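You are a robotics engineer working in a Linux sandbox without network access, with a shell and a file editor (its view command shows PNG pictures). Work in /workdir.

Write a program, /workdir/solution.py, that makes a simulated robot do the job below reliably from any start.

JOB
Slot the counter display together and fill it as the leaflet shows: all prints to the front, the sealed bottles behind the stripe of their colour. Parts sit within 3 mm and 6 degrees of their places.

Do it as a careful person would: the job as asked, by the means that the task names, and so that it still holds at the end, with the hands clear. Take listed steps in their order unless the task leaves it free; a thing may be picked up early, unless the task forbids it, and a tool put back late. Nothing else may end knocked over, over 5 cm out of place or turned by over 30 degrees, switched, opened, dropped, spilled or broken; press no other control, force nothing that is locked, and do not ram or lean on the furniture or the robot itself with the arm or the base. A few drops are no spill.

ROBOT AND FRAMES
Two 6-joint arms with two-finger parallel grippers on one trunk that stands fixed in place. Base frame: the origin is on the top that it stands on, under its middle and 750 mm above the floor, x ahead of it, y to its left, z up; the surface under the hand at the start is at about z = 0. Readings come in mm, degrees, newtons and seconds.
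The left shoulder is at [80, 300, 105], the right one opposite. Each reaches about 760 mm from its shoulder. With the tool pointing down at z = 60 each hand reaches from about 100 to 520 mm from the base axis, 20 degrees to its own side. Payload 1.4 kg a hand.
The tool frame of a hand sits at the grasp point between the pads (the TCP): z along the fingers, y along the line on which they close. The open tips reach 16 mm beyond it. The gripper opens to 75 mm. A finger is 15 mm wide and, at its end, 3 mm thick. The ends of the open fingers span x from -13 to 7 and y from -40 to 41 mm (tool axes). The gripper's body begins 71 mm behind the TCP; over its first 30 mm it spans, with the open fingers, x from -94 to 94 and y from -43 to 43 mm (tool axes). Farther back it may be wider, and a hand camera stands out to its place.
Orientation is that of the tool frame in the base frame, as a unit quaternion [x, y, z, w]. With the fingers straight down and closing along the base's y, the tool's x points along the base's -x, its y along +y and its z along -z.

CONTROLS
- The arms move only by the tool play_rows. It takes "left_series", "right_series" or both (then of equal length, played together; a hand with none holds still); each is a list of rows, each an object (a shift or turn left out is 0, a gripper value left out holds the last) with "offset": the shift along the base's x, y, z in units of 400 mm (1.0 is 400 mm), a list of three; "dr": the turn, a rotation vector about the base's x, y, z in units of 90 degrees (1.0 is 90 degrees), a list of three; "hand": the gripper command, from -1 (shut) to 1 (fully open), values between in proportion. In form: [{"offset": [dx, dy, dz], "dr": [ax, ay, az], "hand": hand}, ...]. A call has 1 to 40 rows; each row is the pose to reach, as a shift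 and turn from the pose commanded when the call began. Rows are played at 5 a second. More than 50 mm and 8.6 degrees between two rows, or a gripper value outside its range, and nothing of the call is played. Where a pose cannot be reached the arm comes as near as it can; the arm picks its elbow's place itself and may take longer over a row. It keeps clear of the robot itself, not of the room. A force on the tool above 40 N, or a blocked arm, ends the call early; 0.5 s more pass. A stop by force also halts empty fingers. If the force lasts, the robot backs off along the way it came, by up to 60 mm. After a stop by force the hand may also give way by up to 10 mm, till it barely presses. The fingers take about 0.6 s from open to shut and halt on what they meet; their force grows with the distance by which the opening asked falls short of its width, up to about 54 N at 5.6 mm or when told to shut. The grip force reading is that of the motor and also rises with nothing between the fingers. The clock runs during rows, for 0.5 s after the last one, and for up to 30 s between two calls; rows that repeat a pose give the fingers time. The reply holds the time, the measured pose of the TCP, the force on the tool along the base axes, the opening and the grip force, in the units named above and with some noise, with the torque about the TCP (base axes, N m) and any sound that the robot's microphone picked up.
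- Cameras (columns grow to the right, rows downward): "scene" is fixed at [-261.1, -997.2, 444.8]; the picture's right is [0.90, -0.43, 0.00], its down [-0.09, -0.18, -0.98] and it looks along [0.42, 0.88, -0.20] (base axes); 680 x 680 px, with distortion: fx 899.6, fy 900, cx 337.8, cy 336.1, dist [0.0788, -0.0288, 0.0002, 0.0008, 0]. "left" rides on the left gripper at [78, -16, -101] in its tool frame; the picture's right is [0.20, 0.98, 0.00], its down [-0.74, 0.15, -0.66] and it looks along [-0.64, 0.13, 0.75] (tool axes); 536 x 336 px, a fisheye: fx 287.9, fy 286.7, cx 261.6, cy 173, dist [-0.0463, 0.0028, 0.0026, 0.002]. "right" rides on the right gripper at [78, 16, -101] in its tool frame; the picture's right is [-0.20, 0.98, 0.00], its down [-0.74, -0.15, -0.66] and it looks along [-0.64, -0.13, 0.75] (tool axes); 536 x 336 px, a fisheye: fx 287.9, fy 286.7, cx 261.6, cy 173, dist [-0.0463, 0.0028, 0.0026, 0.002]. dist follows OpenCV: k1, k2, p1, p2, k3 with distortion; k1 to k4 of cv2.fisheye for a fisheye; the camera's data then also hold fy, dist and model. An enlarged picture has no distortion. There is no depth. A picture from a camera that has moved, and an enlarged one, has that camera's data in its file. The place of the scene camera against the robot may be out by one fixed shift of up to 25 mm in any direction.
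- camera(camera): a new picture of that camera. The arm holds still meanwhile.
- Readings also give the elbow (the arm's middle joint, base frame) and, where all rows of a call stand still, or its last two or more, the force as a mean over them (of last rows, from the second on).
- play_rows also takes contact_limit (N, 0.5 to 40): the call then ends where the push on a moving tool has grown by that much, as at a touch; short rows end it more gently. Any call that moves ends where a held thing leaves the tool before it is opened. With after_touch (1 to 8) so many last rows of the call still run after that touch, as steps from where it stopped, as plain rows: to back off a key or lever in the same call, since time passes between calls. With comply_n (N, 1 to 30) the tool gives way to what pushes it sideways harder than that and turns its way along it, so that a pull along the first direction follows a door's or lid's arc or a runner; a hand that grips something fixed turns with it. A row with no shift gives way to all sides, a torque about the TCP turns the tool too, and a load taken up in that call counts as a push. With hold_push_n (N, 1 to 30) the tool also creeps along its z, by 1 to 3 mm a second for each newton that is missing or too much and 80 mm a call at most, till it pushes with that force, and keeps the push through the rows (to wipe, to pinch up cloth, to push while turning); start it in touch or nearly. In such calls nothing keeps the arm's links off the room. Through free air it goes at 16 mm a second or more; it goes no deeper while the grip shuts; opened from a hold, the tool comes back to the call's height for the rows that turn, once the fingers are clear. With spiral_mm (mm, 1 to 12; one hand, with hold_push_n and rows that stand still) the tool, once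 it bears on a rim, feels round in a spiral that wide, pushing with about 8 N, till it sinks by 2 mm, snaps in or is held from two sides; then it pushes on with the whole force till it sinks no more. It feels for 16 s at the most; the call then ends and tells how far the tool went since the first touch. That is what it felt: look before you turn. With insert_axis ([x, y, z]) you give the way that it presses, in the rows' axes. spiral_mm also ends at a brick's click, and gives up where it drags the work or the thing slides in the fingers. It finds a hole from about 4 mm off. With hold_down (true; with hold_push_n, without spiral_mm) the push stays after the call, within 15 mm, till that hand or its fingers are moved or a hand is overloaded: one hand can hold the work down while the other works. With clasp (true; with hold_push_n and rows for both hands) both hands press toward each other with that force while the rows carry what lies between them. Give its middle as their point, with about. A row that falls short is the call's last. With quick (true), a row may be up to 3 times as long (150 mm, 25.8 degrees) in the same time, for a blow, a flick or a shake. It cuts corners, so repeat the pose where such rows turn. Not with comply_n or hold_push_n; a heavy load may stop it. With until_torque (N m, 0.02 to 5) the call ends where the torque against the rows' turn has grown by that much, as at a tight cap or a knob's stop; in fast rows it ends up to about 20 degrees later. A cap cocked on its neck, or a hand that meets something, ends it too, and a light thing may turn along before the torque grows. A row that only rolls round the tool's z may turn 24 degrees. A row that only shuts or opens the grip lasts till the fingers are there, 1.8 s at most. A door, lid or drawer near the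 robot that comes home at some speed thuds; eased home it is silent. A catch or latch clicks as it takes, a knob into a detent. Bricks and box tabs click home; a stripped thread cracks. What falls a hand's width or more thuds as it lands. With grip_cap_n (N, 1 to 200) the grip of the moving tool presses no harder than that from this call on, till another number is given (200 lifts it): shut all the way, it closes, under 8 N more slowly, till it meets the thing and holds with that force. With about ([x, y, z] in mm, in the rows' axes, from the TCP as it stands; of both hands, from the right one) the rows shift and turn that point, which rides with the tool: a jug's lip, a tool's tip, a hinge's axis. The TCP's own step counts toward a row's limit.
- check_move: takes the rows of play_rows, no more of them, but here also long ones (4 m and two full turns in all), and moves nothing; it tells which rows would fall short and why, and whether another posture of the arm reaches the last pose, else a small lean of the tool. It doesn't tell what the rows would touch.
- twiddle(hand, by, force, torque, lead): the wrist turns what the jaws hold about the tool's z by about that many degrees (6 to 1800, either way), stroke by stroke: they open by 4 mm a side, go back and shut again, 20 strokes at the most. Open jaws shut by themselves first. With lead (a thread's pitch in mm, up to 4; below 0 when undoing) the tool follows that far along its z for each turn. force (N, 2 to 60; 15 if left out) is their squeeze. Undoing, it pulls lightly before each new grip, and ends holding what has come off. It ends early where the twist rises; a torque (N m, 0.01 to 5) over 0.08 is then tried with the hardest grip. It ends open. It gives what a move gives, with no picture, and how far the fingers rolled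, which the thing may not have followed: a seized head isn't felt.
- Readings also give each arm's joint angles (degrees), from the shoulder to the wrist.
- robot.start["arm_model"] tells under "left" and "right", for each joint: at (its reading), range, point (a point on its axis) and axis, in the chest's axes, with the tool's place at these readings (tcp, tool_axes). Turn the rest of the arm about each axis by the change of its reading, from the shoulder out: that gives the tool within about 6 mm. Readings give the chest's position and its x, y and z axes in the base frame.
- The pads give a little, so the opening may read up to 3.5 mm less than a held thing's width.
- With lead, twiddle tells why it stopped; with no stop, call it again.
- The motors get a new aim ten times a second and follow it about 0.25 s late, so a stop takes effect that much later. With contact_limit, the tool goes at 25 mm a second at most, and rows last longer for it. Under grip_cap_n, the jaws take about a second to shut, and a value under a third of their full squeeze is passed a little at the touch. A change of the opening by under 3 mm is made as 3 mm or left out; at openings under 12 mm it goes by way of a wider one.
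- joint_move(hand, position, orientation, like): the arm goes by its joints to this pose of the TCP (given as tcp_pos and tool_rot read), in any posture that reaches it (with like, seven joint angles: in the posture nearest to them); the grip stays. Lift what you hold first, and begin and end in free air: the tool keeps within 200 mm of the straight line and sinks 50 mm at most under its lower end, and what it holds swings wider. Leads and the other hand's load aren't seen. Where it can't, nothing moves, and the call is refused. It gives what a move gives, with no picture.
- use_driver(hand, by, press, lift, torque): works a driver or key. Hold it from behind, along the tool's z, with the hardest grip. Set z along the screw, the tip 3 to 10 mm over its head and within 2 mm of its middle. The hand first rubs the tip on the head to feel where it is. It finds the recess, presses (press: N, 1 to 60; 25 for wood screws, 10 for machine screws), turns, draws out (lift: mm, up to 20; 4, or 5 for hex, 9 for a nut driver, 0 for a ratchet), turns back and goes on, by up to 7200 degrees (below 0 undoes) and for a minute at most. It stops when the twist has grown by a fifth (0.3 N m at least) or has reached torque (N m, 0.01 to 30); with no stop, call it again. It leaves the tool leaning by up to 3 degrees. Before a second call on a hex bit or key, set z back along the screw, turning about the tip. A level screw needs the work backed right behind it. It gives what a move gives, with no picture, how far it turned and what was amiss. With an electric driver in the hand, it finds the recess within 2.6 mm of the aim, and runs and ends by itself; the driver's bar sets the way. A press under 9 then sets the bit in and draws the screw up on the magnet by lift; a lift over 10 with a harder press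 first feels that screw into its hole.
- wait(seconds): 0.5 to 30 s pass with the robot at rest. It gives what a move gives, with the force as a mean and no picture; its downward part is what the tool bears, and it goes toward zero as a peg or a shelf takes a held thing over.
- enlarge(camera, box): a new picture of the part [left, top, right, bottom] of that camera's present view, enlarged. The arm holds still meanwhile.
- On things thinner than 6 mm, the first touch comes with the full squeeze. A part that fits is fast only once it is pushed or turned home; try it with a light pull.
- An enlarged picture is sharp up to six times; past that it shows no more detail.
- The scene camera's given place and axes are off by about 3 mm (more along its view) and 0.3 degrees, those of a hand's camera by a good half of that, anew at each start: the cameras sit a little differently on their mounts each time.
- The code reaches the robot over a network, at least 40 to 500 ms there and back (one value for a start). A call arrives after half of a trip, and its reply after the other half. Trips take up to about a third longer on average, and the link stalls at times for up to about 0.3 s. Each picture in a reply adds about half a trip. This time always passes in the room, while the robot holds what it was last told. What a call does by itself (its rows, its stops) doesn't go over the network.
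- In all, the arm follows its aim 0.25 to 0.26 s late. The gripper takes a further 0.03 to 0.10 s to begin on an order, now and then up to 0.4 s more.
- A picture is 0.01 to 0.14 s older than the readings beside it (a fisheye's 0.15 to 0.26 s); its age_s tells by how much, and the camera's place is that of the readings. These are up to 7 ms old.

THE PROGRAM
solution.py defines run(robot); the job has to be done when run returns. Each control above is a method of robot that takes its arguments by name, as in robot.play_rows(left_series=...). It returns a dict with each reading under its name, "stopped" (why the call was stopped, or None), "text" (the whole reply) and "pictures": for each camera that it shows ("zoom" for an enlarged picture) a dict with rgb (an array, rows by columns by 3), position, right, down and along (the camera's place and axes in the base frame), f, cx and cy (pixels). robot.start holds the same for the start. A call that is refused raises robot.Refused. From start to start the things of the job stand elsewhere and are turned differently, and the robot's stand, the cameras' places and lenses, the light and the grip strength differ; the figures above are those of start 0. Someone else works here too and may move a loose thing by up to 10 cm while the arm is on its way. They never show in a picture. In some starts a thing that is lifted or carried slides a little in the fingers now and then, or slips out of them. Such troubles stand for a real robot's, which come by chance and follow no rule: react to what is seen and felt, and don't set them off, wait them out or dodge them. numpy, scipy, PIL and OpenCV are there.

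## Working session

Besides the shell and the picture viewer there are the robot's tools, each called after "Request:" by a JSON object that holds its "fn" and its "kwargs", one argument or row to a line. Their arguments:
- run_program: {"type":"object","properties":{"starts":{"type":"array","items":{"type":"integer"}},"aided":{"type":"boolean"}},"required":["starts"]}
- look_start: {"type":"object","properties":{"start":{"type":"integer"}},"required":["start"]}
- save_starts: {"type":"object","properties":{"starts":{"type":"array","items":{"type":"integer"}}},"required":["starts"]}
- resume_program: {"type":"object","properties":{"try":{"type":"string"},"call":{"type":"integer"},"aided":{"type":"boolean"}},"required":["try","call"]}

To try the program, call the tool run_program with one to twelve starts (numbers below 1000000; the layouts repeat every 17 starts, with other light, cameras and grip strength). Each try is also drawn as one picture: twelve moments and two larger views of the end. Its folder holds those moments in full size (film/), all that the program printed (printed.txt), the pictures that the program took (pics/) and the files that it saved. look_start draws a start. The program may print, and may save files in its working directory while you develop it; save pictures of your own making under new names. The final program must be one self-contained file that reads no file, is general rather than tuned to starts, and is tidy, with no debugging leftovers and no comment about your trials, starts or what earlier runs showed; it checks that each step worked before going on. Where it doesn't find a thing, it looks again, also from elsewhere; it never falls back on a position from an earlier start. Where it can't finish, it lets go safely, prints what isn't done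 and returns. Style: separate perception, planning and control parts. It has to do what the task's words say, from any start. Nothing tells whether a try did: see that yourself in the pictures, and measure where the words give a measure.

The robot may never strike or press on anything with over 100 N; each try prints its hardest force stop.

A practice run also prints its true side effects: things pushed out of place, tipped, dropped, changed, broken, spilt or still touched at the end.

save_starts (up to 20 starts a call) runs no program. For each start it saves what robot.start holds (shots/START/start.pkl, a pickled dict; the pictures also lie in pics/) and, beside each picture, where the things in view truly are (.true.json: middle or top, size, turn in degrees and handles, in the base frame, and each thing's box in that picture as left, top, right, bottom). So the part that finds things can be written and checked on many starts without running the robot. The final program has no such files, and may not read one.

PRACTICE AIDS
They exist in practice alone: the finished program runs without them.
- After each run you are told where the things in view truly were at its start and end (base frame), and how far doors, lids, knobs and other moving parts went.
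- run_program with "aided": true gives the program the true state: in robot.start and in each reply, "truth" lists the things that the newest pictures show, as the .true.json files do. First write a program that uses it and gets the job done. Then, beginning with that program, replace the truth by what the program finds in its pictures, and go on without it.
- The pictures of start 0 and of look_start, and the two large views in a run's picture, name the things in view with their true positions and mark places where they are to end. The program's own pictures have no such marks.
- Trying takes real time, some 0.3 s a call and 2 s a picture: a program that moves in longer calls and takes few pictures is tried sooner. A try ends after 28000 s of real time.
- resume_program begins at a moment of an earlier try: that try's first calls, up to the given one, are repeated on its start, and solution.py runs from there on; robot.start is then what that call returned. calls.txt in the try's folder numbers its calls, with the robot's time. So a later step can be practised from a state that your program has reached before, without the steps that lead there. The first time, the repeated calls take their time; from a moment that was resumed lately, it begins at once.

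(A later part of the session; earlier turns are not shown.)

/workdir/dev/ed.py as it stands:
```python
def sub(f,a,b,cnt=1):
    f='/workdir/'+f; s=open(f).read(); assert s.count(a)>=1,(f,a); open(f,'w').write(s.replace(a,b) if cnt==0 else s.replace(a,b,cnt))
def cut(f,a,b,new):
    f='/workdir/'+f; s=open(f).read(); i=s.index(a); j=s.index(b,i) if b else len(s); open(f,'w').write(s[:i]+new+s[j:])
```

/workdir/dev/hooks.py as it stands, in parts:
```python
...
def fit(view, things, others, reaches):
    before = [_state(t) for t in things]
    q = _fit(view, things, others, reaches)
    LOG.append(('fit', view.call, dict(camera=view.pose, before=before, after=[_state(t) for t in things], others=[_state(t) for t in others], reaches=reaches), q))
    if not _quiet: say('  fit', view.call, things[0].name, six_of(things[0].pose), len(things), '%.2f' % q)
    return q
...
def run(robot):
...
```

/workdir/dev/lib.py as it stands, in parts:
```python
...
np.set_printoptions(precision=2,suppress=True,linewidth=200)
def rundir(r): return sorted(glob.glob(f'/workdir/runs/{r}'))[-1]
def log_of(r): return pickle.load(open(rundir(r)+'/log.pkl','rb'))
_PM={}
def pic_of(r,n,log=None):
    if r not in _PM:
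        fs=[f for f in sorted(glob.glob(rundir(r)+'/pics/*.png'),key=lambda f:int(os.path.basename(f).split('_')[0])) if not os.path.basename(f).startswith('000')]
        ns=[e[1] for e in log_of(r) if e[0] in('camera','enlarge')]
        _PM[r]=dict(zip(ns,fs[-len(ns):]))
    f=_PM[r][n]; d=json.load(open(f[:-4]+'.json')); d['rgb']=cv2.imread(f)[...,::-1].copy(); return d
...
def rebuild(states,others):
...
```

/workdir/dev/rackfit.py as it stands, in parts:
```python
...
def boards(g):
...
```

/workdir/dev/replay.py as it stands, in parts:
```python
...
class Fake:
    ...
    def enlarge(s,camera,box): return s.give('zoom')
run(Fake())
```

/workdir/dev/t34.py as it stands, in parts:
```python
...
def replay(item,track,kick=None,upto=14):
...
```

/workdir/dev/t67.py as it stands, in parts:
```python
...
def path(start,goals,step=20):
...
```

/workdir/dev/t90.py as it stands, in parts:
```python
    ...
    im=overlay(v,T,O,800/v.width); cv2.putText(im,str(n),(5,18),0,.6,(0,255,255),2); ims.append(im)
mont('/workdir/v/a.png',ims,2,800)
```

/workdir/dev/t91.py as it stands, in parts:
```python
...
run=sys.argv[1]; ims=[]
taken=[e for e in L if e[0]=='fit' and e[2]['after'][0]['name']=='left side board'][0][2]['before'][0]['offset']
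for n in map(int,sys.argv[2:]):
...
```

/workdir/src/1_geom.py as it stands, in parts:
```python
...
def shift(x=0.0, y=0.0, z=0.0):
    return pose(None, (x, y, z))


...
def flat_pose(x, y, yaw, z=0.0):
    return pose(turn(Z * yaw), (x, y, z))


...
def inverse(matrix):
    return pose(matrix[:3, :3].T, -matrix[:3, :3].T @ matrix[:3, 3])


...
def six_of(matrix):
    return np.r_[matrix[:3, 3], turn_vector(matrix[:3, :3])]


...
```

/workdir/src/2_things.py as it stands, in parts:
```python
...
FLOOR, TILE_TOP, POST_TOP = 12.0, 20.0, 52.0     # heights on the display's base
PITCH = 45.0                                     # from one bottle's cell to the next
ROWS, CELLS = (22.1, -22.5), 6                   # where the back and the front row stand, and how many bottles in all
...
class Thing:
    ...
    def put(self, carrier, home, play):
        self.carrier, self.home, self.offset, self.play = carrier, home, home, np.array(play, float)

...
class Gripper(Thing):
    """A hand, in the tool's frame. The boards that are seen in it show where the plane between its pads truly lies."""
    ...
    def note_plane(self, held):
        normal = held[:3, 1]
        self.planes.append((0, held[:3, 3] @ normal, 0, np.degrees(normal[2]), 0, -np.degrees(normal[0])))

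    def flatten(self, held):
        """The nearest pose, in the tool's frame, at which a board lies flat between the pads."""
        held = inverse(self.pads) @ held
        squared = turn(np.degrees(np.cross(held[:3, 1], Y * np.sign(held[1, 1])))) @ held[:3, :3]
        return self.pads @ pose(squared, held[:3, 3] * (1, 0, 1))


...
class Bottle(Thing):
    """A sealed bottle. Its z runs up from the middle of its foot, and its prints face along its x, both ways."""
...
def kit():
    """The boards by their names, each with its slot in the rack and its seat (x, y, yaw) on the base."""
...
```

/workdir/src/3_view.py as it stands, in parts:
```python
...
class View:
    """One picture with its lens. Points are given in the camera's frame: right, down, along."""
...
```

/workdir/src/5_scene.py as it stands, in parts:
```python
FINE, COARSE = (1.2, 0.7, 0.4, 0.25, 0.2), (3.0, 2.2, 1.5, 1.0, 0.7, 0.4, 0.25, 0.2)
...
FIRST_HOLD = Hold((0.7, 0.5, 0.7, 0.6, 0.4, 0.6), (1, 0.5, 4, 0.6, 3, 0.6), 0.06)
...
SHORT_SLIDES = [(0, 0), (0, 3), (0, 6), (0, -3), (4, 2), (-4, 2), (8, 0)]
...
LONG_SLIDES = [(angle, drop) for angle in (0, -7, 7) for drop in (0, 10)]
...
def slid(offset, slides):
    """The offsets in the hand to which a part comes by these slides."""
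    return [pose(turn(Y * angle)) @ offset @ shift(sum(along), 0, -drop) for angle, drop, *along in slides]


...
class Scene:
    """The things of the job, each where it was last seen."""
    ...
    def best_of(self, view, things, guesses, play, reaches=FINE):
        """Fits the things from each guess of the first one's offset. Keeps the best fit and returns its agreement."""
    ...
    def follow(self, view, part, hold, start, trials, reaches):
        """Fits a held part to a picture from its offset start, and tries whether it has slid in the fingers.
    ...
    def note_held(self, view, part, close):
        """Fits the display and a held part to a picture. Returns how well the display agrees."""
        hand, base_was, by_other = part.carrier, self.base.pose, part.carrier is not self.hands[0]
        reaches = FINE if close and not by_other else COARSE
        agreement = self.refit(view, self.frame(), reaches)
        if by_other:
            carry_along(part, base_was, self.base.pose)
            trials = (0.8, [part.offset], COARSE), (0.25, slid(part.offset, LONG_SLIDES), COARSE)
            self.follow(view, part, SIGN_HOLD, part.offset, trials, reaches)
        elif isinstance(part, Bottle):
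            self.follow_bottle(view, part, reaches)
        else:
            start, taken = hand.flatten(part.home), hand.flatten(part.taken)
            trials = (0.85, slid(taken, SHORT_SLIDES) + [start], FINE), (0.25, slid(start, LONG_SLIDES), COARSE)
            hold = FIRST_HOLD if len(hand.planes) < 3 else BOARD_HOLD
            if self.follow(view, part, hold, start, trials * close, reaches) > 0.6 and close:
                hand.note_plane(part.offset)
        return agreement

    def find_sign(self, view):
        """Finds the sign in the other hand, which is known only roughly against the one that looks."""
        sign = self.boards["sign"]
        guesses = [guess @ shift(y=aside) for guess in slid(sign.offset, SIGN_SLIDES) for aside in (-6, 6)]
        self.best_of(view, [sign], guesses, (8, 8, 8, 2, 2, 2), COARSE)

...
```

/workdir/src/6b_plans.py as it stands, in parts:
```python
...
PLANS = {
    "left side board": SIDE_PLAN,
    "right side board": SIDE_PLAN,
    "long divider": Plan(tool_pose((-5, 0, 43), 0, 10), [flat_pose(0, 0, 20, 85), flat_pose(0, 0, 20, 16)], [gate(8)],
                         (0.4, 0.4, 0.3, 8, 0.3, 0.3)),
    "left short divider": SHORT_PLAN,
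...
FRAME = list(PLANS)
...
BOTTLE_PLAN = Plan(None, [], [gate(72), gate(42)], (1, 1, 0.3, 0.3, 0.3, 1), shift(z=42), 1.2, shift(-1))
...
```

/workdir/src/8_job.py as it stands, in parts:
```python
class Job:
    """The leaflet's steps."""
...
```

```bash
cd /workdir; cp -r src bak/src_035; python3 - <<'E'
import sys; sys.path.insert(0,'dev')
from ed import sub
sub('src/5_scene.py','''        else:
            start, taken = hand.flatten(part.home), hand.flatten(part.taken)
''','''        else:
            if close and not hand.planes:
                self.find_pads(view, part)
            start, taken = hand.flatten(part.home), hand.flatten(part.taken)
''')
sub('src/5_scene.py','''    def find_sign(self, view):
''','''    def find_pads(self, view, board):
        """Finds the plane between the pads from a held board: how far the camera lies beside it is known roughly."""
        guesses = [shift(y=aside) @ board.taken for aside in np.arange(-4.5, 4.6, 0.75)]
        if self.best_of(view, [board], guesses, FIRST_HOLD.play) > 0.4:
            board.carrier.note_plane(board.offset)
        else:
            board.home = board.offset = board.taken

    def find_sign(self, view):
''')
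E
for d in runs/03[024]_start*; do grep -h "    plane" $d/trace.txt | sed -n '1p;$p' | tr -d '\n' | sed 's/ *plane//g'; echo " $d"; done | cut -c1-150
cat > dev/t92.py <<'E'
from lib import *
for d in sorted(glob.glob('/workdir/runs/'+sys.argv[1]+'*')):
    r=os.path.basename(d)
    if not os.path.exists(d+'/log.pkl'): continue
    L=log_of(r); zo={e[1] for e in L if e[0]=='enlarge'}
    es=[e for e in L if e[0]=='fit' and e[2]['after'][0]['name']=='left side board' and e[2]['after'][0]['carrier']=='gripper']
    if not es: continue
    taken=es[0][2]['before'][0]['offset']; e=[e for e in es if e[1] in zo][0]; n=e[1]
    last=[x for x in es if x[1]==es[-1][1]][0][2]['after'][0]['offset']
    v=View(pic_of(r,n)); v.pose=e[2]['camera']; (b,),O=rebuild(e[2]['after'],e[2]['others'])
    B=kit()['left side board']; h=Gripper(); h.offset=b.carrier.offset
    out=[]
    for err in (0,-2.6,2.6):
        h.planes=[]; B.taken=shift(y=err)@taken; B.put(h,B.taken,FIRST_HOLD.play)
        sc=Scene.__new__(Scene); sc.update=lambda view,things,reaches=FINE: fit(view,things,O,reaches)
        sc.over_floor=lambda p:True
        Scene.find_pads(sc,v,B)
        start,tk=h.flatten(B.home),h.flatten(B.taken)
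        q=sc.follow(v,B,FIRST_HOLD,start,((0.85,slid(tk,SHORT_SLIDES)+[start],FINE),(0.25,slid(start,LONG_SLIDES),COARSE)),FINE)
        out.append('%d %.2f %s'%(len(h.planes),q,six_of(inverse(last)@B.offset)[[0,1,2,4]].round(1)))
    print(r,six_of(inverse(taken)@last)[[0,1,2,4]].round(1),' | '.join(out),flush=True)
E
cd dev; (OMP_NUM_THREADS=1 python3 t92.py 034 > /tmp/a1 2>&1 & OMP_NUM_THREADS=1 python3 t92.py 032 > /tmp/a2 2>&1; wait); cat /tmp/a1 /tmp/a2
```

```text
 [-0.74, 0.41, 0.1] [-0.74, 0.41, 0.1] [-0.47, 0.55, 0.16] [-0.59, 0.48, 0.09] runs/030_start67
 [-0.04, 0.04, 0.17] [-0.04, 0.04, 0.17] [-0.18, -0.03, 0.2] [-0.12, -0.02, 0.21] runs/030_start72
 [-0.03, 0.06, 0.11] [-0.03, 0.06, 0.11] [0.3, 0.21, 0.11] [0.25, 0.11, 0.11] runs/030_start73
 [0.75, 0.13, 0.2] [0.75, 0.13, 0.2] [0.79, 0.34, 0.21] [0.77, 0.14, 0.15] runs/030_start74
 [0.09, 0.43, 0.06] [0.09, 0.43, 0.06] [0.09, 0.48, 0.1] [0.09, 0.48, 0.1] runs/030_start75
 [0.6, 0.15, -0.05] [0.6, 0.15, -0.05] [0.8, 0.13, 0.04] [0.63, 0.16, -0.05] runs/030_start76
 [-0.26, 0.27, -0.07] [-0.26, 0.27, -0.07] [-0.33, 0.27, -0.03] [-0.3, 0.29, -0.04] runs/030_start77
 [0.03, 0.03, -0.12] [0.03, 0.03, -0.12] [0.02, 0.44, -0.06] [0.03, 0.36, -0.06] runs/030_start78
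 [0.56, 0.28, 0.01] [0.56, 0.28, 0.01] [0.47, 0.27, -0.01] [0.48, 0.29, -0.01] runs/030_start79
 [-0.68, 0.28, -0.11] [-0.68, 0.28, -0.11] [-0.55, 0.27, 0.05] [-0.67, 0.3, -0.03] runs/030_start80
 [-1.03, 0.34, -0.13] [-1.03, 0.34, -0.13] [-1.18, 0.29, -0.07] [-1.17, 0.31, -0.07] runs/030_start81
 [0.39, 0.27, 0.01] [0.39, 0.27, 0.01] [0.46, 0.32, -0.01] [0.49, 0.33, -0.02] runs/030_start82
 [-0.02, -0.0, 0.05] [-0.02, -0.0, 0.05] [0.19, 0.17, 0.23] [0.06, 0.13, 0.18] runs/032_start73
 [0.02, 0.31, 0.01] [0.02, 0.31, 0.01] [0.04, 0.45, 0.02] [0.04, 0.31, -0.02] runs/032_start83
 [-0.83, 0.5, 0.06] [-0.83, 0.5, 0.06] [-0.91, 0.4, 0.09] [-0.9, 0.42, 0.07] runs/032_start84
 [0.24, 0.08, 0.18] [0.24, 0.08, 0.18] [0.69, 0.1, 0.24] [0.61, 0.1, 0.21] runs/032_start85
 [-0.03, 0.19, -0.19] [-0.03, 0.19, -0.19] [-0.08, 0.19, -0.19] [-0.08, 0.2, -0.14] runs/032_start86
 [0.43, 0.05, 0.06] [0.43, 0.05, 0.06] [0.42, 0.06, 0.04] [0.43, 0.06, 0.03] runs/032_start87
 [0.67, 0.14, 0.14] [0.67, 0.14, 0.14] [0.73, 0.2, 0.16] [0.74, 0.2, 0.16] runs/032_start88
 [-0.16, -0.08, 0.12] [-0.16, -0.08, 0.12] [-0.16, -0.06, 0.18] [-0.16, -0.04, 0.16] runs/032_start89
 [-0.01, -0.01, -0.03] [-0.01, -0.01, -0.03] [-0.02, 0.23, 0.15] [-0.0, 0.05, 0.12] runs/032_start90
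 [0.58, -0.04, 0.14] [0.58, -0.04, 0.14] [0.67, -0.02, 0.18] [0.62, 0.0, 0.13] runs/032_start91
 [0.05, 0.01, -0.0] [0.05, 0.01, -0.0] [0.04, 0.5, -0.02] [0.02, 0.32, -0.05] runs/032_start92
 [0.61, 0.13, 0.23] [0.61, 0.13, 0.23] [0.74, 0.32, 0.38] [0.59, 0.34, 0.31] runs/032_start93
 [0.57, 0.07, 0.16] [0.57, 0.07, 0.16] [0.73, 0.1, 0.28] [0.58, 0.12, 0.21] runs/034_start100
 [1.21, -0.05, 0.05] [1.21, -0.05, 0.05] [1.32, -0.02, 0.08] [1.32, 0.0, 0.05] runs/034_start101
 [0.65, 0.08, 0.14] [0.65, 0.08, 0.14] [0.73, 0.07, 0.16] [0.69, 0.09, 0.12] runs/034_start102
 [0.19, 0.23, 0.07] [0.19, 0.23, 0.07] [0.18, 0.24, 0.07] [0.19, 0.25, 0.06] runs/034_start73
 [0.15, 0.03, -0.12] [0.15, 0.03, -0.12] [0.08, 0.18, -0.08] [0.09, 0.12, -0.09] runs/034_start86
 [0.18, 0.36, 0.18] [0.18, 0.36, 0.18] [0.41, 0.34, 0.28] [0.22, 0.36, 0.18] runs/034_start93
 [-0.16, 0.21, -0.03] [-0.16, 0.21, -0.03] [-0.13, 0.16, 0.02] [-0.18, 0.18, -0.03] runs/034_start94
 [0.38, 0.35, 0.19] [0.38, 0.35, 0.19] [0.6, 0.42, 0.29] [0.41, 0.4, 0.19] runs/034_start95
 [0.03, 0.4, 0.03] [0.03, 0.4, 0.03] [0.08, 0.39, 0.1] [0.06, 0.41, 0.06] runs/034_start96
 [-0.04, 0.3, 0.25] [-0.04, 0.3, 0.25] [-0.04, 0.26, 0.27] [-0.09, 0.27, 0.25] runs/034_start97
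 [-0.64, 0.24, -0.05] [-0.64, 0.24, -0.05] [-0.65, 0.24, 0.19] [-0.7, 0.26, 0.14] runs/034_start98
 [0.88, 0.17, -0.01] [0.88, 0.17, -0.01] [0.96, 0.24, -0.02] [0.96, 0.26, -0.05] runs/034_start99
034_start100 [0.2 0.5 0.3 0. ] 1 0.77 [-0.3  0.   0.   0.2] | 1 0.77 [-0.3  0.  -0.   0.2] | 1 0.77 [-0.3  0.  -0.   0.2]
034_start101 [0.2 1.3 0.3 0. ] 1 0.77 [-0.2 -0.  -0.   0.1] | 1 0.78 [-0.1  0.  -0.1  0.1] | 1 0.78 [-0.   0.  -0.2  0.2]
034_start102 [0.1 0.6 0.2 0. ] 1 0.63 [-0.1 -0.   0.   0. ] | 1 0.63 [-0.1 -0.   0.1  0. ] | 1 0.63 [-0.1 -0.   0.1  0. ]
034_start73 [0.2 0.  0.4 0.1] 1 0.64 [-0.  -0.  -0.1  0.1] | 1 0.64 [-0.2 -0.1  0.2  0. ] | 1 0.64 [-0.2 -0.1  0.2  0. ]
034_start86 [-0.   0.2  0.2  0. ] 1 0.61 [ 0.2 -0.1  0.6  0.1] | 1 0.61 [ 0.2 -0.1  0.5  0.1] | 1 0.61 [ 0.2 -0.1  0.5  0.1]
034_start93 [-0.   0.3  0.2  0. ] 1 0.59 [ 0.1 -0.3  0.5  0.1] | 1 0.59 [ 0.2 -0.3  0.4  0.1] | 1 0.59 [ 0.2 -0.3  0.5  0.1]
034_start94 [-0.3 -0.4 -0.1 -0. ] 1 0.74 [-0.2  0.  -0.1  0.2] | 1 0.74 [-0.4 -0.   0.2  0.1] | 1 0.74 [-0.3 -0.   0.   0.2]
034_start95 [-0.2  0.2 -0.  -0. ] 1 0.62 [-0.5 -0.1 -0.1  0. ] | 1 0.62 [-0.4 -0.1 -0.3  0.1] | 1 0.62 [-0.4 -0.1 -0.3  0.1]
034_start96 [-0.1 -0.4  0.   0. ] 1 0.79 [-0.2  0.  -0.1  0.2] | 1 0.79 [-0.2 -0.   0.   0.1] | 1 0.78 [-0.2 -0.   0.   0.1]
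034_start97 [ 0.5 -0.3 -0.7 -1. ] 1 0.72 [-1.4  0.  -0.1  1. ] | 1 0.72 [-1.4  0.  -0.   1. ] | 1 0.72 [-1.5  0.  -0.   1. ]
034_start98 [-0.  -0.9  0.1  0. ] 1 0.69 [ 0.6 -0.   0.7  0. ] | 1 0.69 [ 0.6 -0.   0.6  0. ] | 1 0.69 [ 0.6 -0.   0.6  0. ]
034_start99 [-0.1  0.7  0.  -0. ] 1 0.75 [-0.3 -0.   0.3  0. ] | 1 0.75 [-0.4 -0.   0.3  0. ] | 1 0.75 [-0.3 -0.   0.2  0.1]
032_start73 [ 0.7 -0.   3.5 -0.3] 1 0.60 [ 2.2  0.4 -3.6  0.8] | 1 0.60 [ 2.3  0.4 -3.5  0.7] | 1 0.60 [ 2.3  0.4 -3.5  0.7]
032_start83 [-0.2 -0.3 -0.1 -0. ] 1 0.57 [-0.1  0.  -0.1  0.1] | 1 0.57 [-0.2  0.  -0.   0.1] | 1 0.57 [-0.2  0.  -0.   0.1]
032_start84 [ 1.8 -1.3 -4.  -1.4] 1 0.74 [-0.5 -0.2  1.3 -0.4] | 1 0.74 [-0.5 -0.2  1.4 -0.4] | 1 0.74 [-0.5 -0.2  1.4 -0.4]
032_start85 [ 0.6  0.2  3.1 -0.6] 1 0.57 [ 2.3  0.7 -4.1  0.9] | 1 0.57 [ 2.4  0.7 -4.   0.9] | 1 0.57 [ 2.4  0.7 -4.   0.9]
032_start86 [ 0.1 -0.3  0.2  0. ] 1 0.60 [ 0.   0.  -0.1  0.1] | 1 0.60 [-0.   0.  -0.1  0. ] | 1 0.60 [-0.   0.  -0.1  0. ]
032_start87 [0.1 0.4 0.3 0. ] 1 0.61 [-0.2 -0.   0.2  0.1] | 1 0.61 [-0.2 -0.   0.1  0.1] | 1 0.61 [-0.2 -0.   0.1  0.1]
032_start88 [0.3 0.6 0.4 0.1] 1 0.64 [-0.1  0.   0.   0.1] | 1 0.64 [-0.1  0.   0.1  0. ] | 1 0.64 [-0.1  0.   0.1  0. ]
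032_start89 [-0.1 -0.1 -0.1 -0. ] 1 0.81 [-0.1  0.   0.1 -0. ] | 1 0.81 [-0.  0.  0. -0.] | 1 0.81 [ 0.   0.  -0.1  0. ]
032_start90 [-1.2  0.  -4.7  0.3] 1 0.58 [-0.3 -0.3 -0.2  0.3] | 1 0.58 [-0.2 -0.3 -0.1  0.2] | 1 0.58 [-0.2 -0.3 -0.   0.2]
032_start91 [-0.3  0.7 -0.2 -0. ] 1 0.71 [-0.2  0.   0.   0.1] | 1 0.71 [-0.3  0.   0.1  0.1] | 1 0.71 [-0.3  0.   0.1  0.1]
032_start92 [-0.1  0.   0.  -0. ] 1 0.56 [-0.1 -0.3  0.   0.1] | 1 0.56 [-0.1 -0.3 -0.1  0.1] | 1 0.56 [-0.1 -0.3 -0.1  0.1]
032_start93 [-0.2  0.6  0.1  0. ] 1 0.59 [-0.1 -0.2 -0.1  0.1] | 1 0.59 [-0.1 -0.2 -0.2  0.1] | 1 0.59 [-0.1 -0.2 -0.1  0.1]
```

```bash
cd /workdir; python3 - <<'E'
import glob,json,numpy as np
fs=sorted(glob.glob('runs/035_start113/pics/*.png'),key=lambda f:int(f.split('/')[-1].split('_')[0]))
out=[]
for f in fs:
    n=int(f.split('/')[-1].split('_')[0]); d=json.load(open(f[:-4]+'.json'))
    if d['position'][0]>380 and n>300: out.append(f.split('/')[-1][:5])
print(' '.join(out))
E
awk '$2>780 && $2<2060' runs/035_start113/calls.txt | awk '{printf "%s%s ", ($4=="play_rows"?"":$1), ($4=="play_rows"?".":substr($4,1,1))}' | fold -w 200
```

```text
482_l 486_z 490_z 492_z 493_l 498_z 502_z 505_z 507_z 510_z 514_z 518_z 522_z 524_z 527_z 529_z 531_z 533_z 535_z 539_l 540_z 547_l 551_z 555_z 559_z 564_z 568_z 571_z 573_z 575_z 578_z 582_z 584_z 588_z 592_z 595_z 599_z 603_z 605_z 609_z 611_z 615_z 620_z 624_z 628_z 632_z 634_z 645_l 648_z 651_z 653_z 654_l 658_z 660_z 662_z 666_z 668_z 672_z 675_z 680_z 684_z 688_z 690_z 692_z 694_z 696_z 700_l 701_z 708_l 711_z 715_z 718_z 722_z 724_z 728_z 730_z 734_z 738_z 741_z 745_z 749_z 751_z 755_z 759_z 763_z 765_z 769_z 773_z 775_z 779_z 781_z 783_z 787_z 792_z 796_z 800_z 804_z 806_z 810_z 814_z 818_z 823_z 827_z 829_z 839_l 843_z 847_z 849_z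 850_l 854_z 858_z 860_z 864_z 866_z 870_z 874_z 876_z 880_z 882_z 884_z 889_l
. . . 451e . . . 455e . . 458e . 460e . 462e . . . 466e . . . 470e . . . 474e . 476e . 478e . 480e . 482e . 484e . 486e . . . 490c 491e . . . . . 497c . . . 501e . . . 505e . . . 509e . . . 513e . . .
 517e . . 520e . 522e . 524e . 526e . . . 530e . 532e . . . 536e . . . 540e . . 543e . . 546e . . . 550e . 552e . . . 556e . 558e . . . 562e . . . 566e . . . 570e . . . 574e . . . 578e . 580e . . . 58
4c . . . 588c . 590c . . 593e . . 596e . 598e 599c . . 602e . 604e . 606e . . . 610e . 612e . . . 616e . . 619e . . . 623e . . . 627e . . . 631e . 633e . 635e . 637e . 639e . . . 643c 644e . . . . . 6
50c . . 653e . . . 657e . . 660e . . . 664e . 666e . . . 670e . 672e . . 675e . . . 679e . . 682e . . . 686e . . . 690e . 692e . . . 696e . . . 700e . . 703e . 705e . . . 709e . . . 713e . 715e . . . 
719e . 721e . 723e . . . 727e . . . 731e . . . 735e . . . 739e . . . 743e . 745e . . . 749e . . . 753e . . . 757e . . . 761e . . . 765e . 767e . . . 771c . . . 775c . 777c . . . 781e . . . 785e . 787e
 788c . . 791e . . . 795e . 797e . . . 801e . 803e . . . 807e . . . 811e . 813e . . . 817e . 819e . 821e . . . 825c . . . . 830c . . 833c . . . . . 839c . 841e . . 844e . 846e . 848e . . . 852c . 854e
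 . . . . . . 861e . 
```

```bash
cd /workdir; cat > dev/t93.py <<'E'
import cv2,numpy as np,glob,sys
fs=sorted(glob.glob('/workdir/runs/%s/pics/*.png'%sys.argv[1])); W=int(sys.argv[2]); C=1600//W
ims=[]
for n in sys.argv[3:]:
    f=[f for f in fs if f.split('/')[-1].startswith('%03d_'%int(n))][0]
    im=cv2.imread(f); im=cv2.resize(im,(W,int(W*im.shape[0]/im.shape[1])),interpolation=cv2.INTER_CUBIC)
    im=(255*(im/255)**.65).astype(np.uint8)
    c=np.zeros((W,W,3),np.uint8); c[:im.shape[0]]=im[:W]
    cv2.putText(c,n,(5,18),0,.6,(0,255,255),2); ims.append(c)
while len(ims)%C: ims.append(0*ims[0])
cv2.imwrite('/workdir/v/a.png',np.vstack([np.hstack(ims[i:i+C]) for i in range(0,len(ims),C)]))
E
python3 dev/t93.py 035_start113 400 492 505 507 522 524 529 535 540 573 696 701 884
```

```text
(no output)
```

View /workdir/v/a.png

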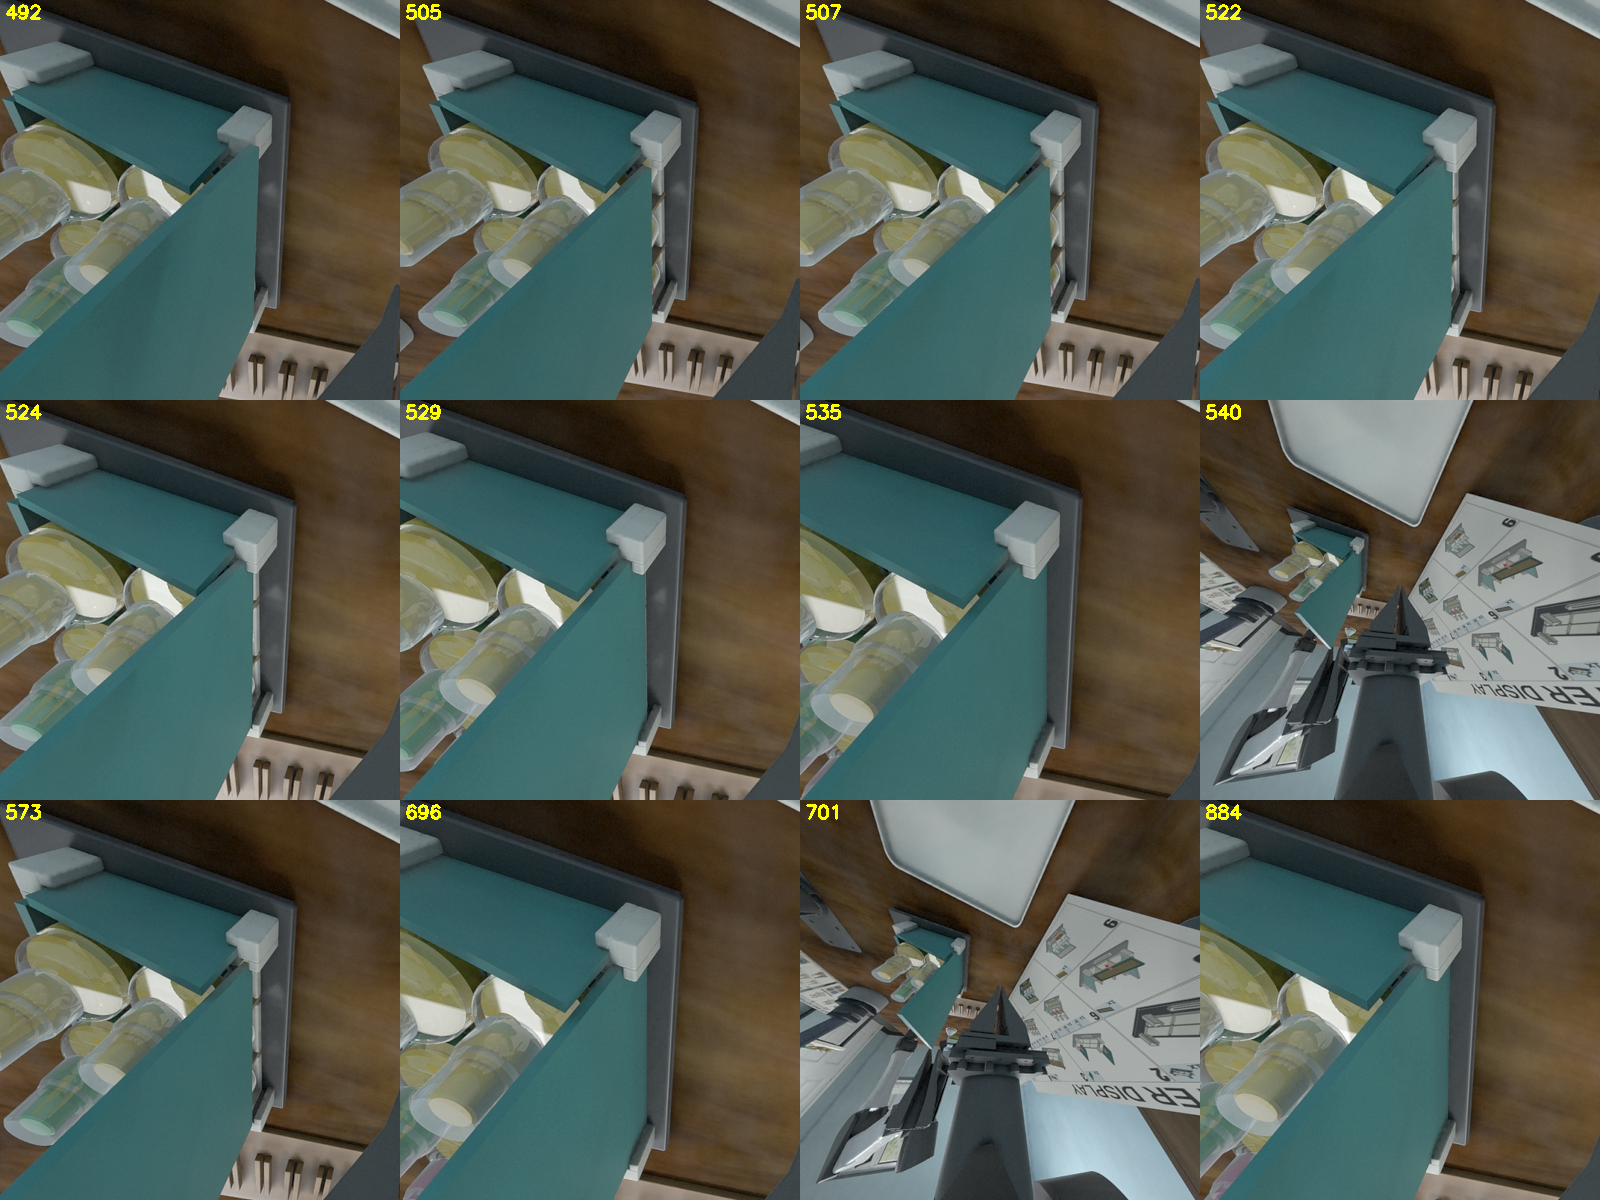

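Request:
{"fn": "save_starts", "kwargs": {
  "starts": [113]
}}

```text
shots/113: start.pkl, pics/000_scene.true.json, pics/000_right.true.json, pics/000_left.true.json
```

```bash
cd /workdir; ls runs/035_start113/pics/*.png | xargs -n1 basename | grep -n "_left" | sed -n 1,200p | tr '\n' ' ' | sed 's/_left.png//g'; cat dev/t81.py; for d in runs/034_start*; do grep -B4 "SITS sign" $d/trace.txt | grep "best_of.*sign\|fit.*base" | cut -c1-110 | tr '\n' ' '; echo; done
```

```text
1:000 4:005 5:008 6:011 7:014 8:017 9:018 16:048 17:051 18:059 25:079 26:083 27:086 28:094 33:107 34:111 35:114 36:121 48:155 49:158 50:161 51:168 64:204 65:207 66:209 67:217 79:246 80:249 81:252 82:258 90:281 91:283 92:285 93:287 94:289 99:303 105:319 110:332 116:348 121:362 127:379 132:394 138:411 143:426 149:443 154:455 162:475 163:477 164:480 165:482 169:493 184:539 186:547 212:639 213:643 214:645 218:654 233:700 235:708 271:833 272:837 273:839 277:850 289:889 290:894 291:897 292:903 297:916 import re,glob,sys,numpy as np,collections
A=collections.defaultdict(list); G=collections.defaultdict(list)
for d in sorted(sum((glob.glob('/workdir/runs/%s_*'%p) for p in sys.argv[1:]),[])):
    last=at=None
    try: f=open(d+'/trace.txt')
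    except: continue
    for l in f:
        m=re.match(r'  best_of (\d+) (\S+) \d+ (\S+) play',l)
        if m: last=(float(m.group(3)),d[-11:],m.group(1))
        if l.startswith('    at ['): at=np.array(l.split('[')[1].split(']')[0].split(),float).reshape(2,3)
        w=l.split()
        if w[:1]==['SITS'] and w[2]=='True': A['bottle' if w[1] in('rb','mb','lb') else w[1]].append(last)
        if w[:1]==['GATE']: G[('bottle' if w[1] in('rb','mb','lb') else w[1],w[2])].append((np.abs(at[:,1]).max(),np.abs(at[:,0]).max(),d[-11:],last[2]))
for k,v in A.items(): v.sort(); print(k,len(v),'median',v[len(v)//2][0],v[:5])
for k,v in G.items(): v.sort(reverse=True); print(k,len(v),'y median',v[len(v)//2][0],[(float(a),c,d) for a,b,c,d in v[:4]],'x',sorted(float(b) for a,b,c,d in v)[-3:])
  fit 485 base [293.5 243.2  -1.    0.4   0.3  -0.1] 7 0.47   best_of 485 sign 2 0.53 play 1.5 [-0.1  0.  -0.2  0.1  0.  -0.2] 
  fit 438 base [293.1 241.4  -0.9   0.4   0.6   0.3] 7 0.55   best_of 438 sign 2 0.62 play 1.5 [-0.2 -0.   0.3  0.5  0.4 -0. ] 
  fit 494 base [294.  241.7   0.1   0.5  -0.1   0. ] 7 0.52   best_of 494 sign 2 0.53 play 1.5 [-0.8  0.6  1.1  0.1  0.1 -0.1] 
  best_of 492 sign 2 0.62 play 1.5 [-4.2  3.3  6.   0.9  1.3  0. ]   fit 493 base [294.3 242.6   0.1   0.5   0.1   0.4] 7 0.48   best_of 493 sign 2 0.64 play 1.5 [-4.   3.2  6.1  0.8  1.  -0.3]   fit 624 base [294.3 242.9  -0.1   0.6   0.1   0.3] 7 0.51   best_of 624 sign 2 0.67 play 1.5 [0.3 0.2 0.6 0.2 0.2 0.4] 
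  fit 511 base [293.8 243.6  -0.6   0.5  -0.2  -0.5] 7 0.48   best_of 511 sign 2 0.56 play 1.5 [ 0.3  0.1 -0.2  0.1 -0.1 -0.1] 
  fit 488 base [293.3 243.3  -1.1   0.5   0.2  -0.4] 7 0.44   best_of 488 sign 2 0.56 play 1.5 [ 0.8 -0.5  0.6  0.4  0.4  0.2] 
  fit 504 base [292.8 243.2   1.    0.5   0.   -0.8] 7 0.54   best_of 504 sign 2 0.62 play 1.5 [-0.7  0.9  1.2  1.3 -0.2  0. ] 
  fit 491 base [293.5 242.5  -0.1   0.7   0.    0.3] 7 0.53   best_of 491 sign 2 0.54 play 1.5 [-0.6 -0.4  2.2  0.5  0.2  0.5] 
  fit 465 base [294.3 242.8  -0.4   0.9   0.3  -0.3] 7 0.53   best_of 465 sign 2 0.55 play 1.5 [0.  0.2 1.4 0.9 0.  0.3] 
  fit 474 base [292.4 240.3  -0.1   0.4   0.2   0.6] 7 0.55   best_of 474 sign 2 0.51 play 1.5 [-0.3 -0.1 -0.6  0.5 -0.7 -0.1] 
  fit 515 base [292.4 243.7   0.9   0.5  -0.3  -0.5] 7 0.47   best_of 515 sign 2 0.60 play 1.5 [0.1 0.1 0.1 0.2 0.1 0.2] 
  fit 494 base [294.  242.5   1.7   0.2   0.1  -0. ] 7 0.51   best_of 494 sign 2 0.53 play 1.5 [-1.7  0.4  4.6  0.1  0.4  0.3] 
```

```bash
cd /workdir; grep -E "^(49[0-9]|624) " runs/034_start73/truth.txt | grep -o "^[0-9]* \|tsb [^;]*" | tr '\n' ' '; echo; grep -n "FELT\|SITS sign\|TROUBLE" runs/034_start73/trace.txt; python3 - <<'E'
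s=open('dev/replay.py').read()
s=s.replace("run(Fake())","""if os.environ.get('JUMP'):
    _st=Job.steps
    def st(job):
        S=_st(job)
        def jump():
            for n in FRAME: job.boards[n].put(job.base,job.boards[n].seat,PLANS[n].play)
            for kind,y in (('lemon',PITCH),('mint',0),('rose',-PITCH)):
                for x in ROWS:
                    b=Bottle(kind); b.seat=flat_pose(x,y,0,TILE_TOP); b.put(job.base,b.seat,BOTTLE_PLAN.play); job.scene.bottles.append(b)
            FK.k=[i for i,f in enumerate(fs) if '/%s_'%os.environ['JUMP'] in f][0]
        return S[:2]+[('jump',jump)]+S[14:15]
    Job.steps=st
FK=Fake()
run(FK)""")
open('dev/replay.py','w').write(s)
E
JUMP=477 OMP_NUM_THREADS=1 timeout 550 python3 dev/replay.py 035_start113 113 186 | tail -3; cut -c1-200 /tmp/rp/trace.txt | grep -v "^  move\|search\|FIND" | sed -n '/STEP 14/,$p' | grep -v "best_of .* base\|^  File"
```

```text
490  tsb 339,240,105 y-90.0 t0 491  tsb 339,240,105 y-90.0 t0 492  tsb 339,240,105 y-90.0 t0 493  tsb 339,240,105 y-90.0 t0 494  tsb 339,240,105 y-90.0 t0 495  tsb 339,240,105 y-90.0 t0 496  tsb 339,240,105 y-90.0 t0 497  tsb 338,240,105 y-90.0 t1 498  tsb 337,240,142 y-90.0 t1 499  tsb 337,240,142 y-90.0 t1 624  tsb 339,240,105 y-90.0 t0 
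1027:  FELT [43.3 -3.3  4.6]
1097:  SITS sign False
1254:  TROUBLE 565 Trouble('it does not enter its slot')
1289:  FELT [44.3 -1.8  7.9]
1387:  SITS sign True
                               ^^^^^^^^^^^^^^^^^^^^^^^^^^^^^^^^^^^^^^^^^^^^^^^^^^^^^^^^^^^^
RuntimeError: end of replay at /workdir/runs/035_start113/pics/529_zoom.png (asked left)

STEP 14 fit the sign call 31 t 0.0
  PIC 477_left.png = call 33
  fit 33 base [293.  241.2  -3.2   0.6   0.    0.3] 7 0.71
  PIC 480_left.png = call 35
  best_of 35 sign 30 0.77 play 8 [ -2.   -0.8 -10.9  -1.2  -0.    1.5]
  PIC 482_left.png = call 37
  fit 37 base [293.8 242.3  -0.4   0.7   0.5   0.2] 7 0.49
  best_of 37 sign 1 0.27 play 1.5 [ 0.3  2.2 -1.7  0.2 -0.1 -0.1]
  best_of 37 sign 1 0.66 play 6 [ 7.8  2.4 -2.6  0.1 -2.4 -0.7]
    at [ 5.7 20.8 69.6  5.6 22.7 75.1] rot [-1.1 -2.5  0.8] hand [  41.8   -2.1  165.9 -106.1    2.6 -145. ] F [-0.6  0.1 -0.1]
  PIC 486_zoom.png = call 39
  fit 39 base [294.1 242.2  -0.3   0.7   0.4   0.2] 7 0.49
  best_of 39 sign 1 0.76 play 1.5 [-1.5 -1.2 -1.2 -0.1  0.3  0.1]
  best_of 39 sign 1 0.76 play 6 [-2.3 -0.8 -0.1  0.   0.5 -0. ]
    at [-1.5 12.8 61.1 -1.5 12.9 60.5] rot [-0.1  0.3  0.1] hand [  42.4   -1.5  167.1 -105.7    2.7 -145.3] F [-0.6  0.1 -0.1]
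  PIC 490_zoom.png = call 41
  fit 41 base [294.4 242.2  -0.7   0.7   0.5   0.2] 7 0.52
  best_of 41 sign 1 0.65 play 1.5 [-1.5  0.3 -0.6 -0.1  0.4 -0.3]
  best_of 41 sign 1 0.65 play 6 [-1.8  0.5 -0.1  0.   0.5 -0.3]
    at [-5.5  5.1 50.6 -6.1  4.7 63.3] rot [-1.1 -5.7 -0.2] hand [  42.9   -2.3  168.4 -105.1    2.6 -145.4] F [-0.6  0.1 -0.1]
  PIC 492_zoom.png = call 43
  fit 43 base [294.5 242.2  -0.7   0.7   0.4   0.2] 7 0.43
  best_of 43 sign 1 0.59 play 1.5 [-1.6  2.1 -3.   0.1  0.3 -0.2]
  best_of 43 sign 1 0.58 play 6 [-2.5  2.6 -1.   0.2  0.3 -0.4]
    at [-5.3  6.8 29.1 -5.9  6.5 42. ] rot [-0.9 -5.7 -0.1] hand [  43.7   -3.8  171.6 -104.7    2.3 -145.6] F [-0.6  0.1 -0.1]
  FELT [42.6 -4.6  2.1]
  PIC 493_left.png = call 44
  fit 44 base [294.1 242.5  -0.8   0.7   0.5   0.1] 7 0.50
  best_of 44 sign 1 0.54 play 1.5 [ 0.3 -0.2 -0.4 -0.  -0.  -0.1]
  best_of 44 sign 1 0.54 play 6 [ 0.5 -0.2 -0.7 -0.  -0.1 -0.1]
    at [ -9.5   9.7  38.6 -10.2   9.2  51.6] rot [-0.9 -5.8 -0.3] hand [  43.9   -3.3  172.1 -104.7    2.2 -145.4] F [-0.6  0.1 -0.1]
  PIC 498_zoom.png = call 46
  fit 46 base [294.2 242.3  -0.6   0.8   0.5   0.2] 7 0.53
  best_of 46 sign 1 0.60 play 1.5 [-0.4  1.1  1.6  0.1 -0.1  0.1]
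  best_of 46 sign 1 0.62 play 6 [-0.9  1.5  3.   0.1 -0.2  0.1]
    at [ 0.4  4.  49.5 -0.3  4.5 63.1] rot [-0.9 -6.1  0.2] hand [  44.1   -4.1  170.2 -104.9    2.1 -145.6] F [-0.6  0.1 -0.1]
  PIC 502_zoom.png = call 48
  fit 48 base [294.2 242.2  -0.5   0.7   0.5   0.2] 7 0.52
  best_of 48 sign 1 0.66 play 1.5 [ 0.9  0.6  4.1 -0.  -0.1 -0.1]
  best_of 48 sign 1 0.65 play 6 [ 0.7  0.7  4.6 -0.  -0.  -0.2]
    at [ 3.   0.8 47.6  2.3  0.7 61.2] rot [-1.  -6.1 -0.1] hand [  43.6   -4.9  166.  -105.     2.1 -145.3] F [-0.6  0.1 -0.1]
  PIC 505_zoom.png = call 50
  fit 50 base [294.2 242.2  -0.6   0.7   0.5   0.2] 7 0.49
  best_of 50 sign 1 0.60 play 1.5 [ 1.7  0.8  2.1  0.  -0.2  0.1]
  best_of 50 sign 1 0.59 play 6 [ 2.6  0.3  0.1  0.  -0.1  0.3]
    at [ 4.   0.7 27.6  3.3  1.2 41.5] rot [-1.  -6.2  0.1] hand [  42.3   -5.6  163.8 -105.2    2.1 -145.3] F [-0.6  0.1 -0.1]
  GATE sign 42 calls 4
  PIC 507_zoom.png = call 52
  fit 52 base [294.2 242.   -0.2   0.7   0.5   0.2] 7 0.50
  best_of 52 sign 1 0.61 play 1.5 [ 1.   1.1 -0.   0.  -0.  -0.2]
  best_of 52 sign 1 0.61 play 6 [ 1.6  0.8 -0.2  0.1  0.  -0.1]
    at [ 1.6  1.4 29.1  0.9  1.1 42.6] rot [-1.  -6.  -0.2] hand [  41.2   -6.4  163.4 -105.2    1.9 -145.1] F [-0.6  0.1 -0.1]
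  PIC 510_zoom.png = call 54
  fit 54 base [294.2 242.   -0.2   0.6   0.5   0.2] 7 0.50
  best_of 54 sign 1 0.69 play 1.5 [-0.4  1.  -0.6  0.1  0.2  0.2]
  best_of 54 sign 1 0.71 play 6 [-0.7  1.2  0.1  0.1  0.3  0.1]
    at [ 0.3  0.8 28.6 -0.4  1.4 41.6] rot [-1.  -5.8  0.2] hand [  41.2   -7.6  164.1 -105.1    2.  -145.3] F [-0.6  0.1 -0.1]
  PIC 514_zoom.png = call 56
  fit 56 base [294.2 242.   -0.2   0.6   0.5   0.2] 7 0.52
  best_of 56 sign 1 0.68 play 1.5 [0.3 0.9 2.1 0.  0.1 0. ]
  best_of 56 sign 1 0.69 play 6 [ 0.1  1.   2.6  0.1  0.1 -0. ]
    at [ 0.7  0.9 31.2 -0.   1.2 44.5] rot [-1.  -5.9  0.1] hand [  40.7   -8.5  162.1 -105.     2.  -145.4] F [-0.6  0.1 -0.1]
  PIC 518_zoom.png = call 58
  fit 58 base [294.2 242.3  -0.4   0.7   0.5   0.2] 7 0.51
  best_of 58 sign 1 0.66 play 1.5 [ 0.1  0.7  1.7  0.  -0.  -0.1]
  best_of 58 sign 1 0.68 play 6 [-0.3  0.9  2.6  0.1  0.  -0.2]
    at [ 0.5  0.8 30.7 -0.2  0.8 44.2] rot [-1. -6. -0.] hand [  40.9   -9.   160.5 -105.     1.9 -145.4] F [-0.6  0.1 -0.1]
  PIC 522_zoom.png = call 60
  fit 60 base [294.4 242.3  -0.5   0.7   0.5   0.2] 7 0.51
  best_of 60 sign 1 0.70 play 1.5 [-0.3  0.8 -0.4  0.1 -0.   0. ]
  best_of 60 sign 1 0.68 play 6 [-0.5  0.9  0.1  0.1 -0.  -0. ]
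    at [ 0.3  0.7 28.5 -0.4  1.  42.1] rot [-0.9 -6.   0.1] hand [  41.4   -9.7  161.  -105.1    1.8 -145.4] F [-0.6  0.1 -0.1]
  PIC 524_zoom.png = call 62
  fit 62 base [294.3 242.3  -0.3   0.7   0.5   0.2] 7 0.51
  best_of 62 sign 1 0.31 play 1.5 [ 1.1  0.3  4.3 -0.  -0.2  0.1]
  best_of 62 sign 1 0.71 play 6 [ 6.3 -1.5 -1.1  0.2 -4.6  1.4]
    at [ 6.  -3.  17.7  5.5  0.1 28.1] rot [ 0.2 -4.6  1.4] hand [ 47.8  -8.4 158.7 110.7  -2.7 141. ] F [-0.6  0.1 -0.1]
  GATE sign 34 calls 12
  PIC 527_zoom.png = call 64
  fit 64 base [294.4 242.3  -0.4   0.7   0.5   0.2] 7 0.47
  best_of 64 sign 1 0.16 play 1.5 [ 0.3  0.7 -0.   0.  -0.   0. ]
  best_of 64 sign 1 0.52 play 6 [ 6.6 -0.1 -3.9  0.2 -4.8  0.8]
  best_of 64 sign 6 0.52 play 6 [ 6.6 -0.1 -3.9  0.2 -4.8  0.8]
    at [ 0.3  0.7 -5.1  0.3  0.7 -5. ] rot [ 0. -0.  0.] hand [ 47.6  -9.1 158.7 110.7  -2.7 140.9] F [-0.6  0.1 -0.1]
Traceback (most recent call last):
RuntimeError: end of replay at /workdir/runs/035_start113/pics/529_zoom.png (asked left)

END call 68 t 0.0 cpu 180.848245626
```

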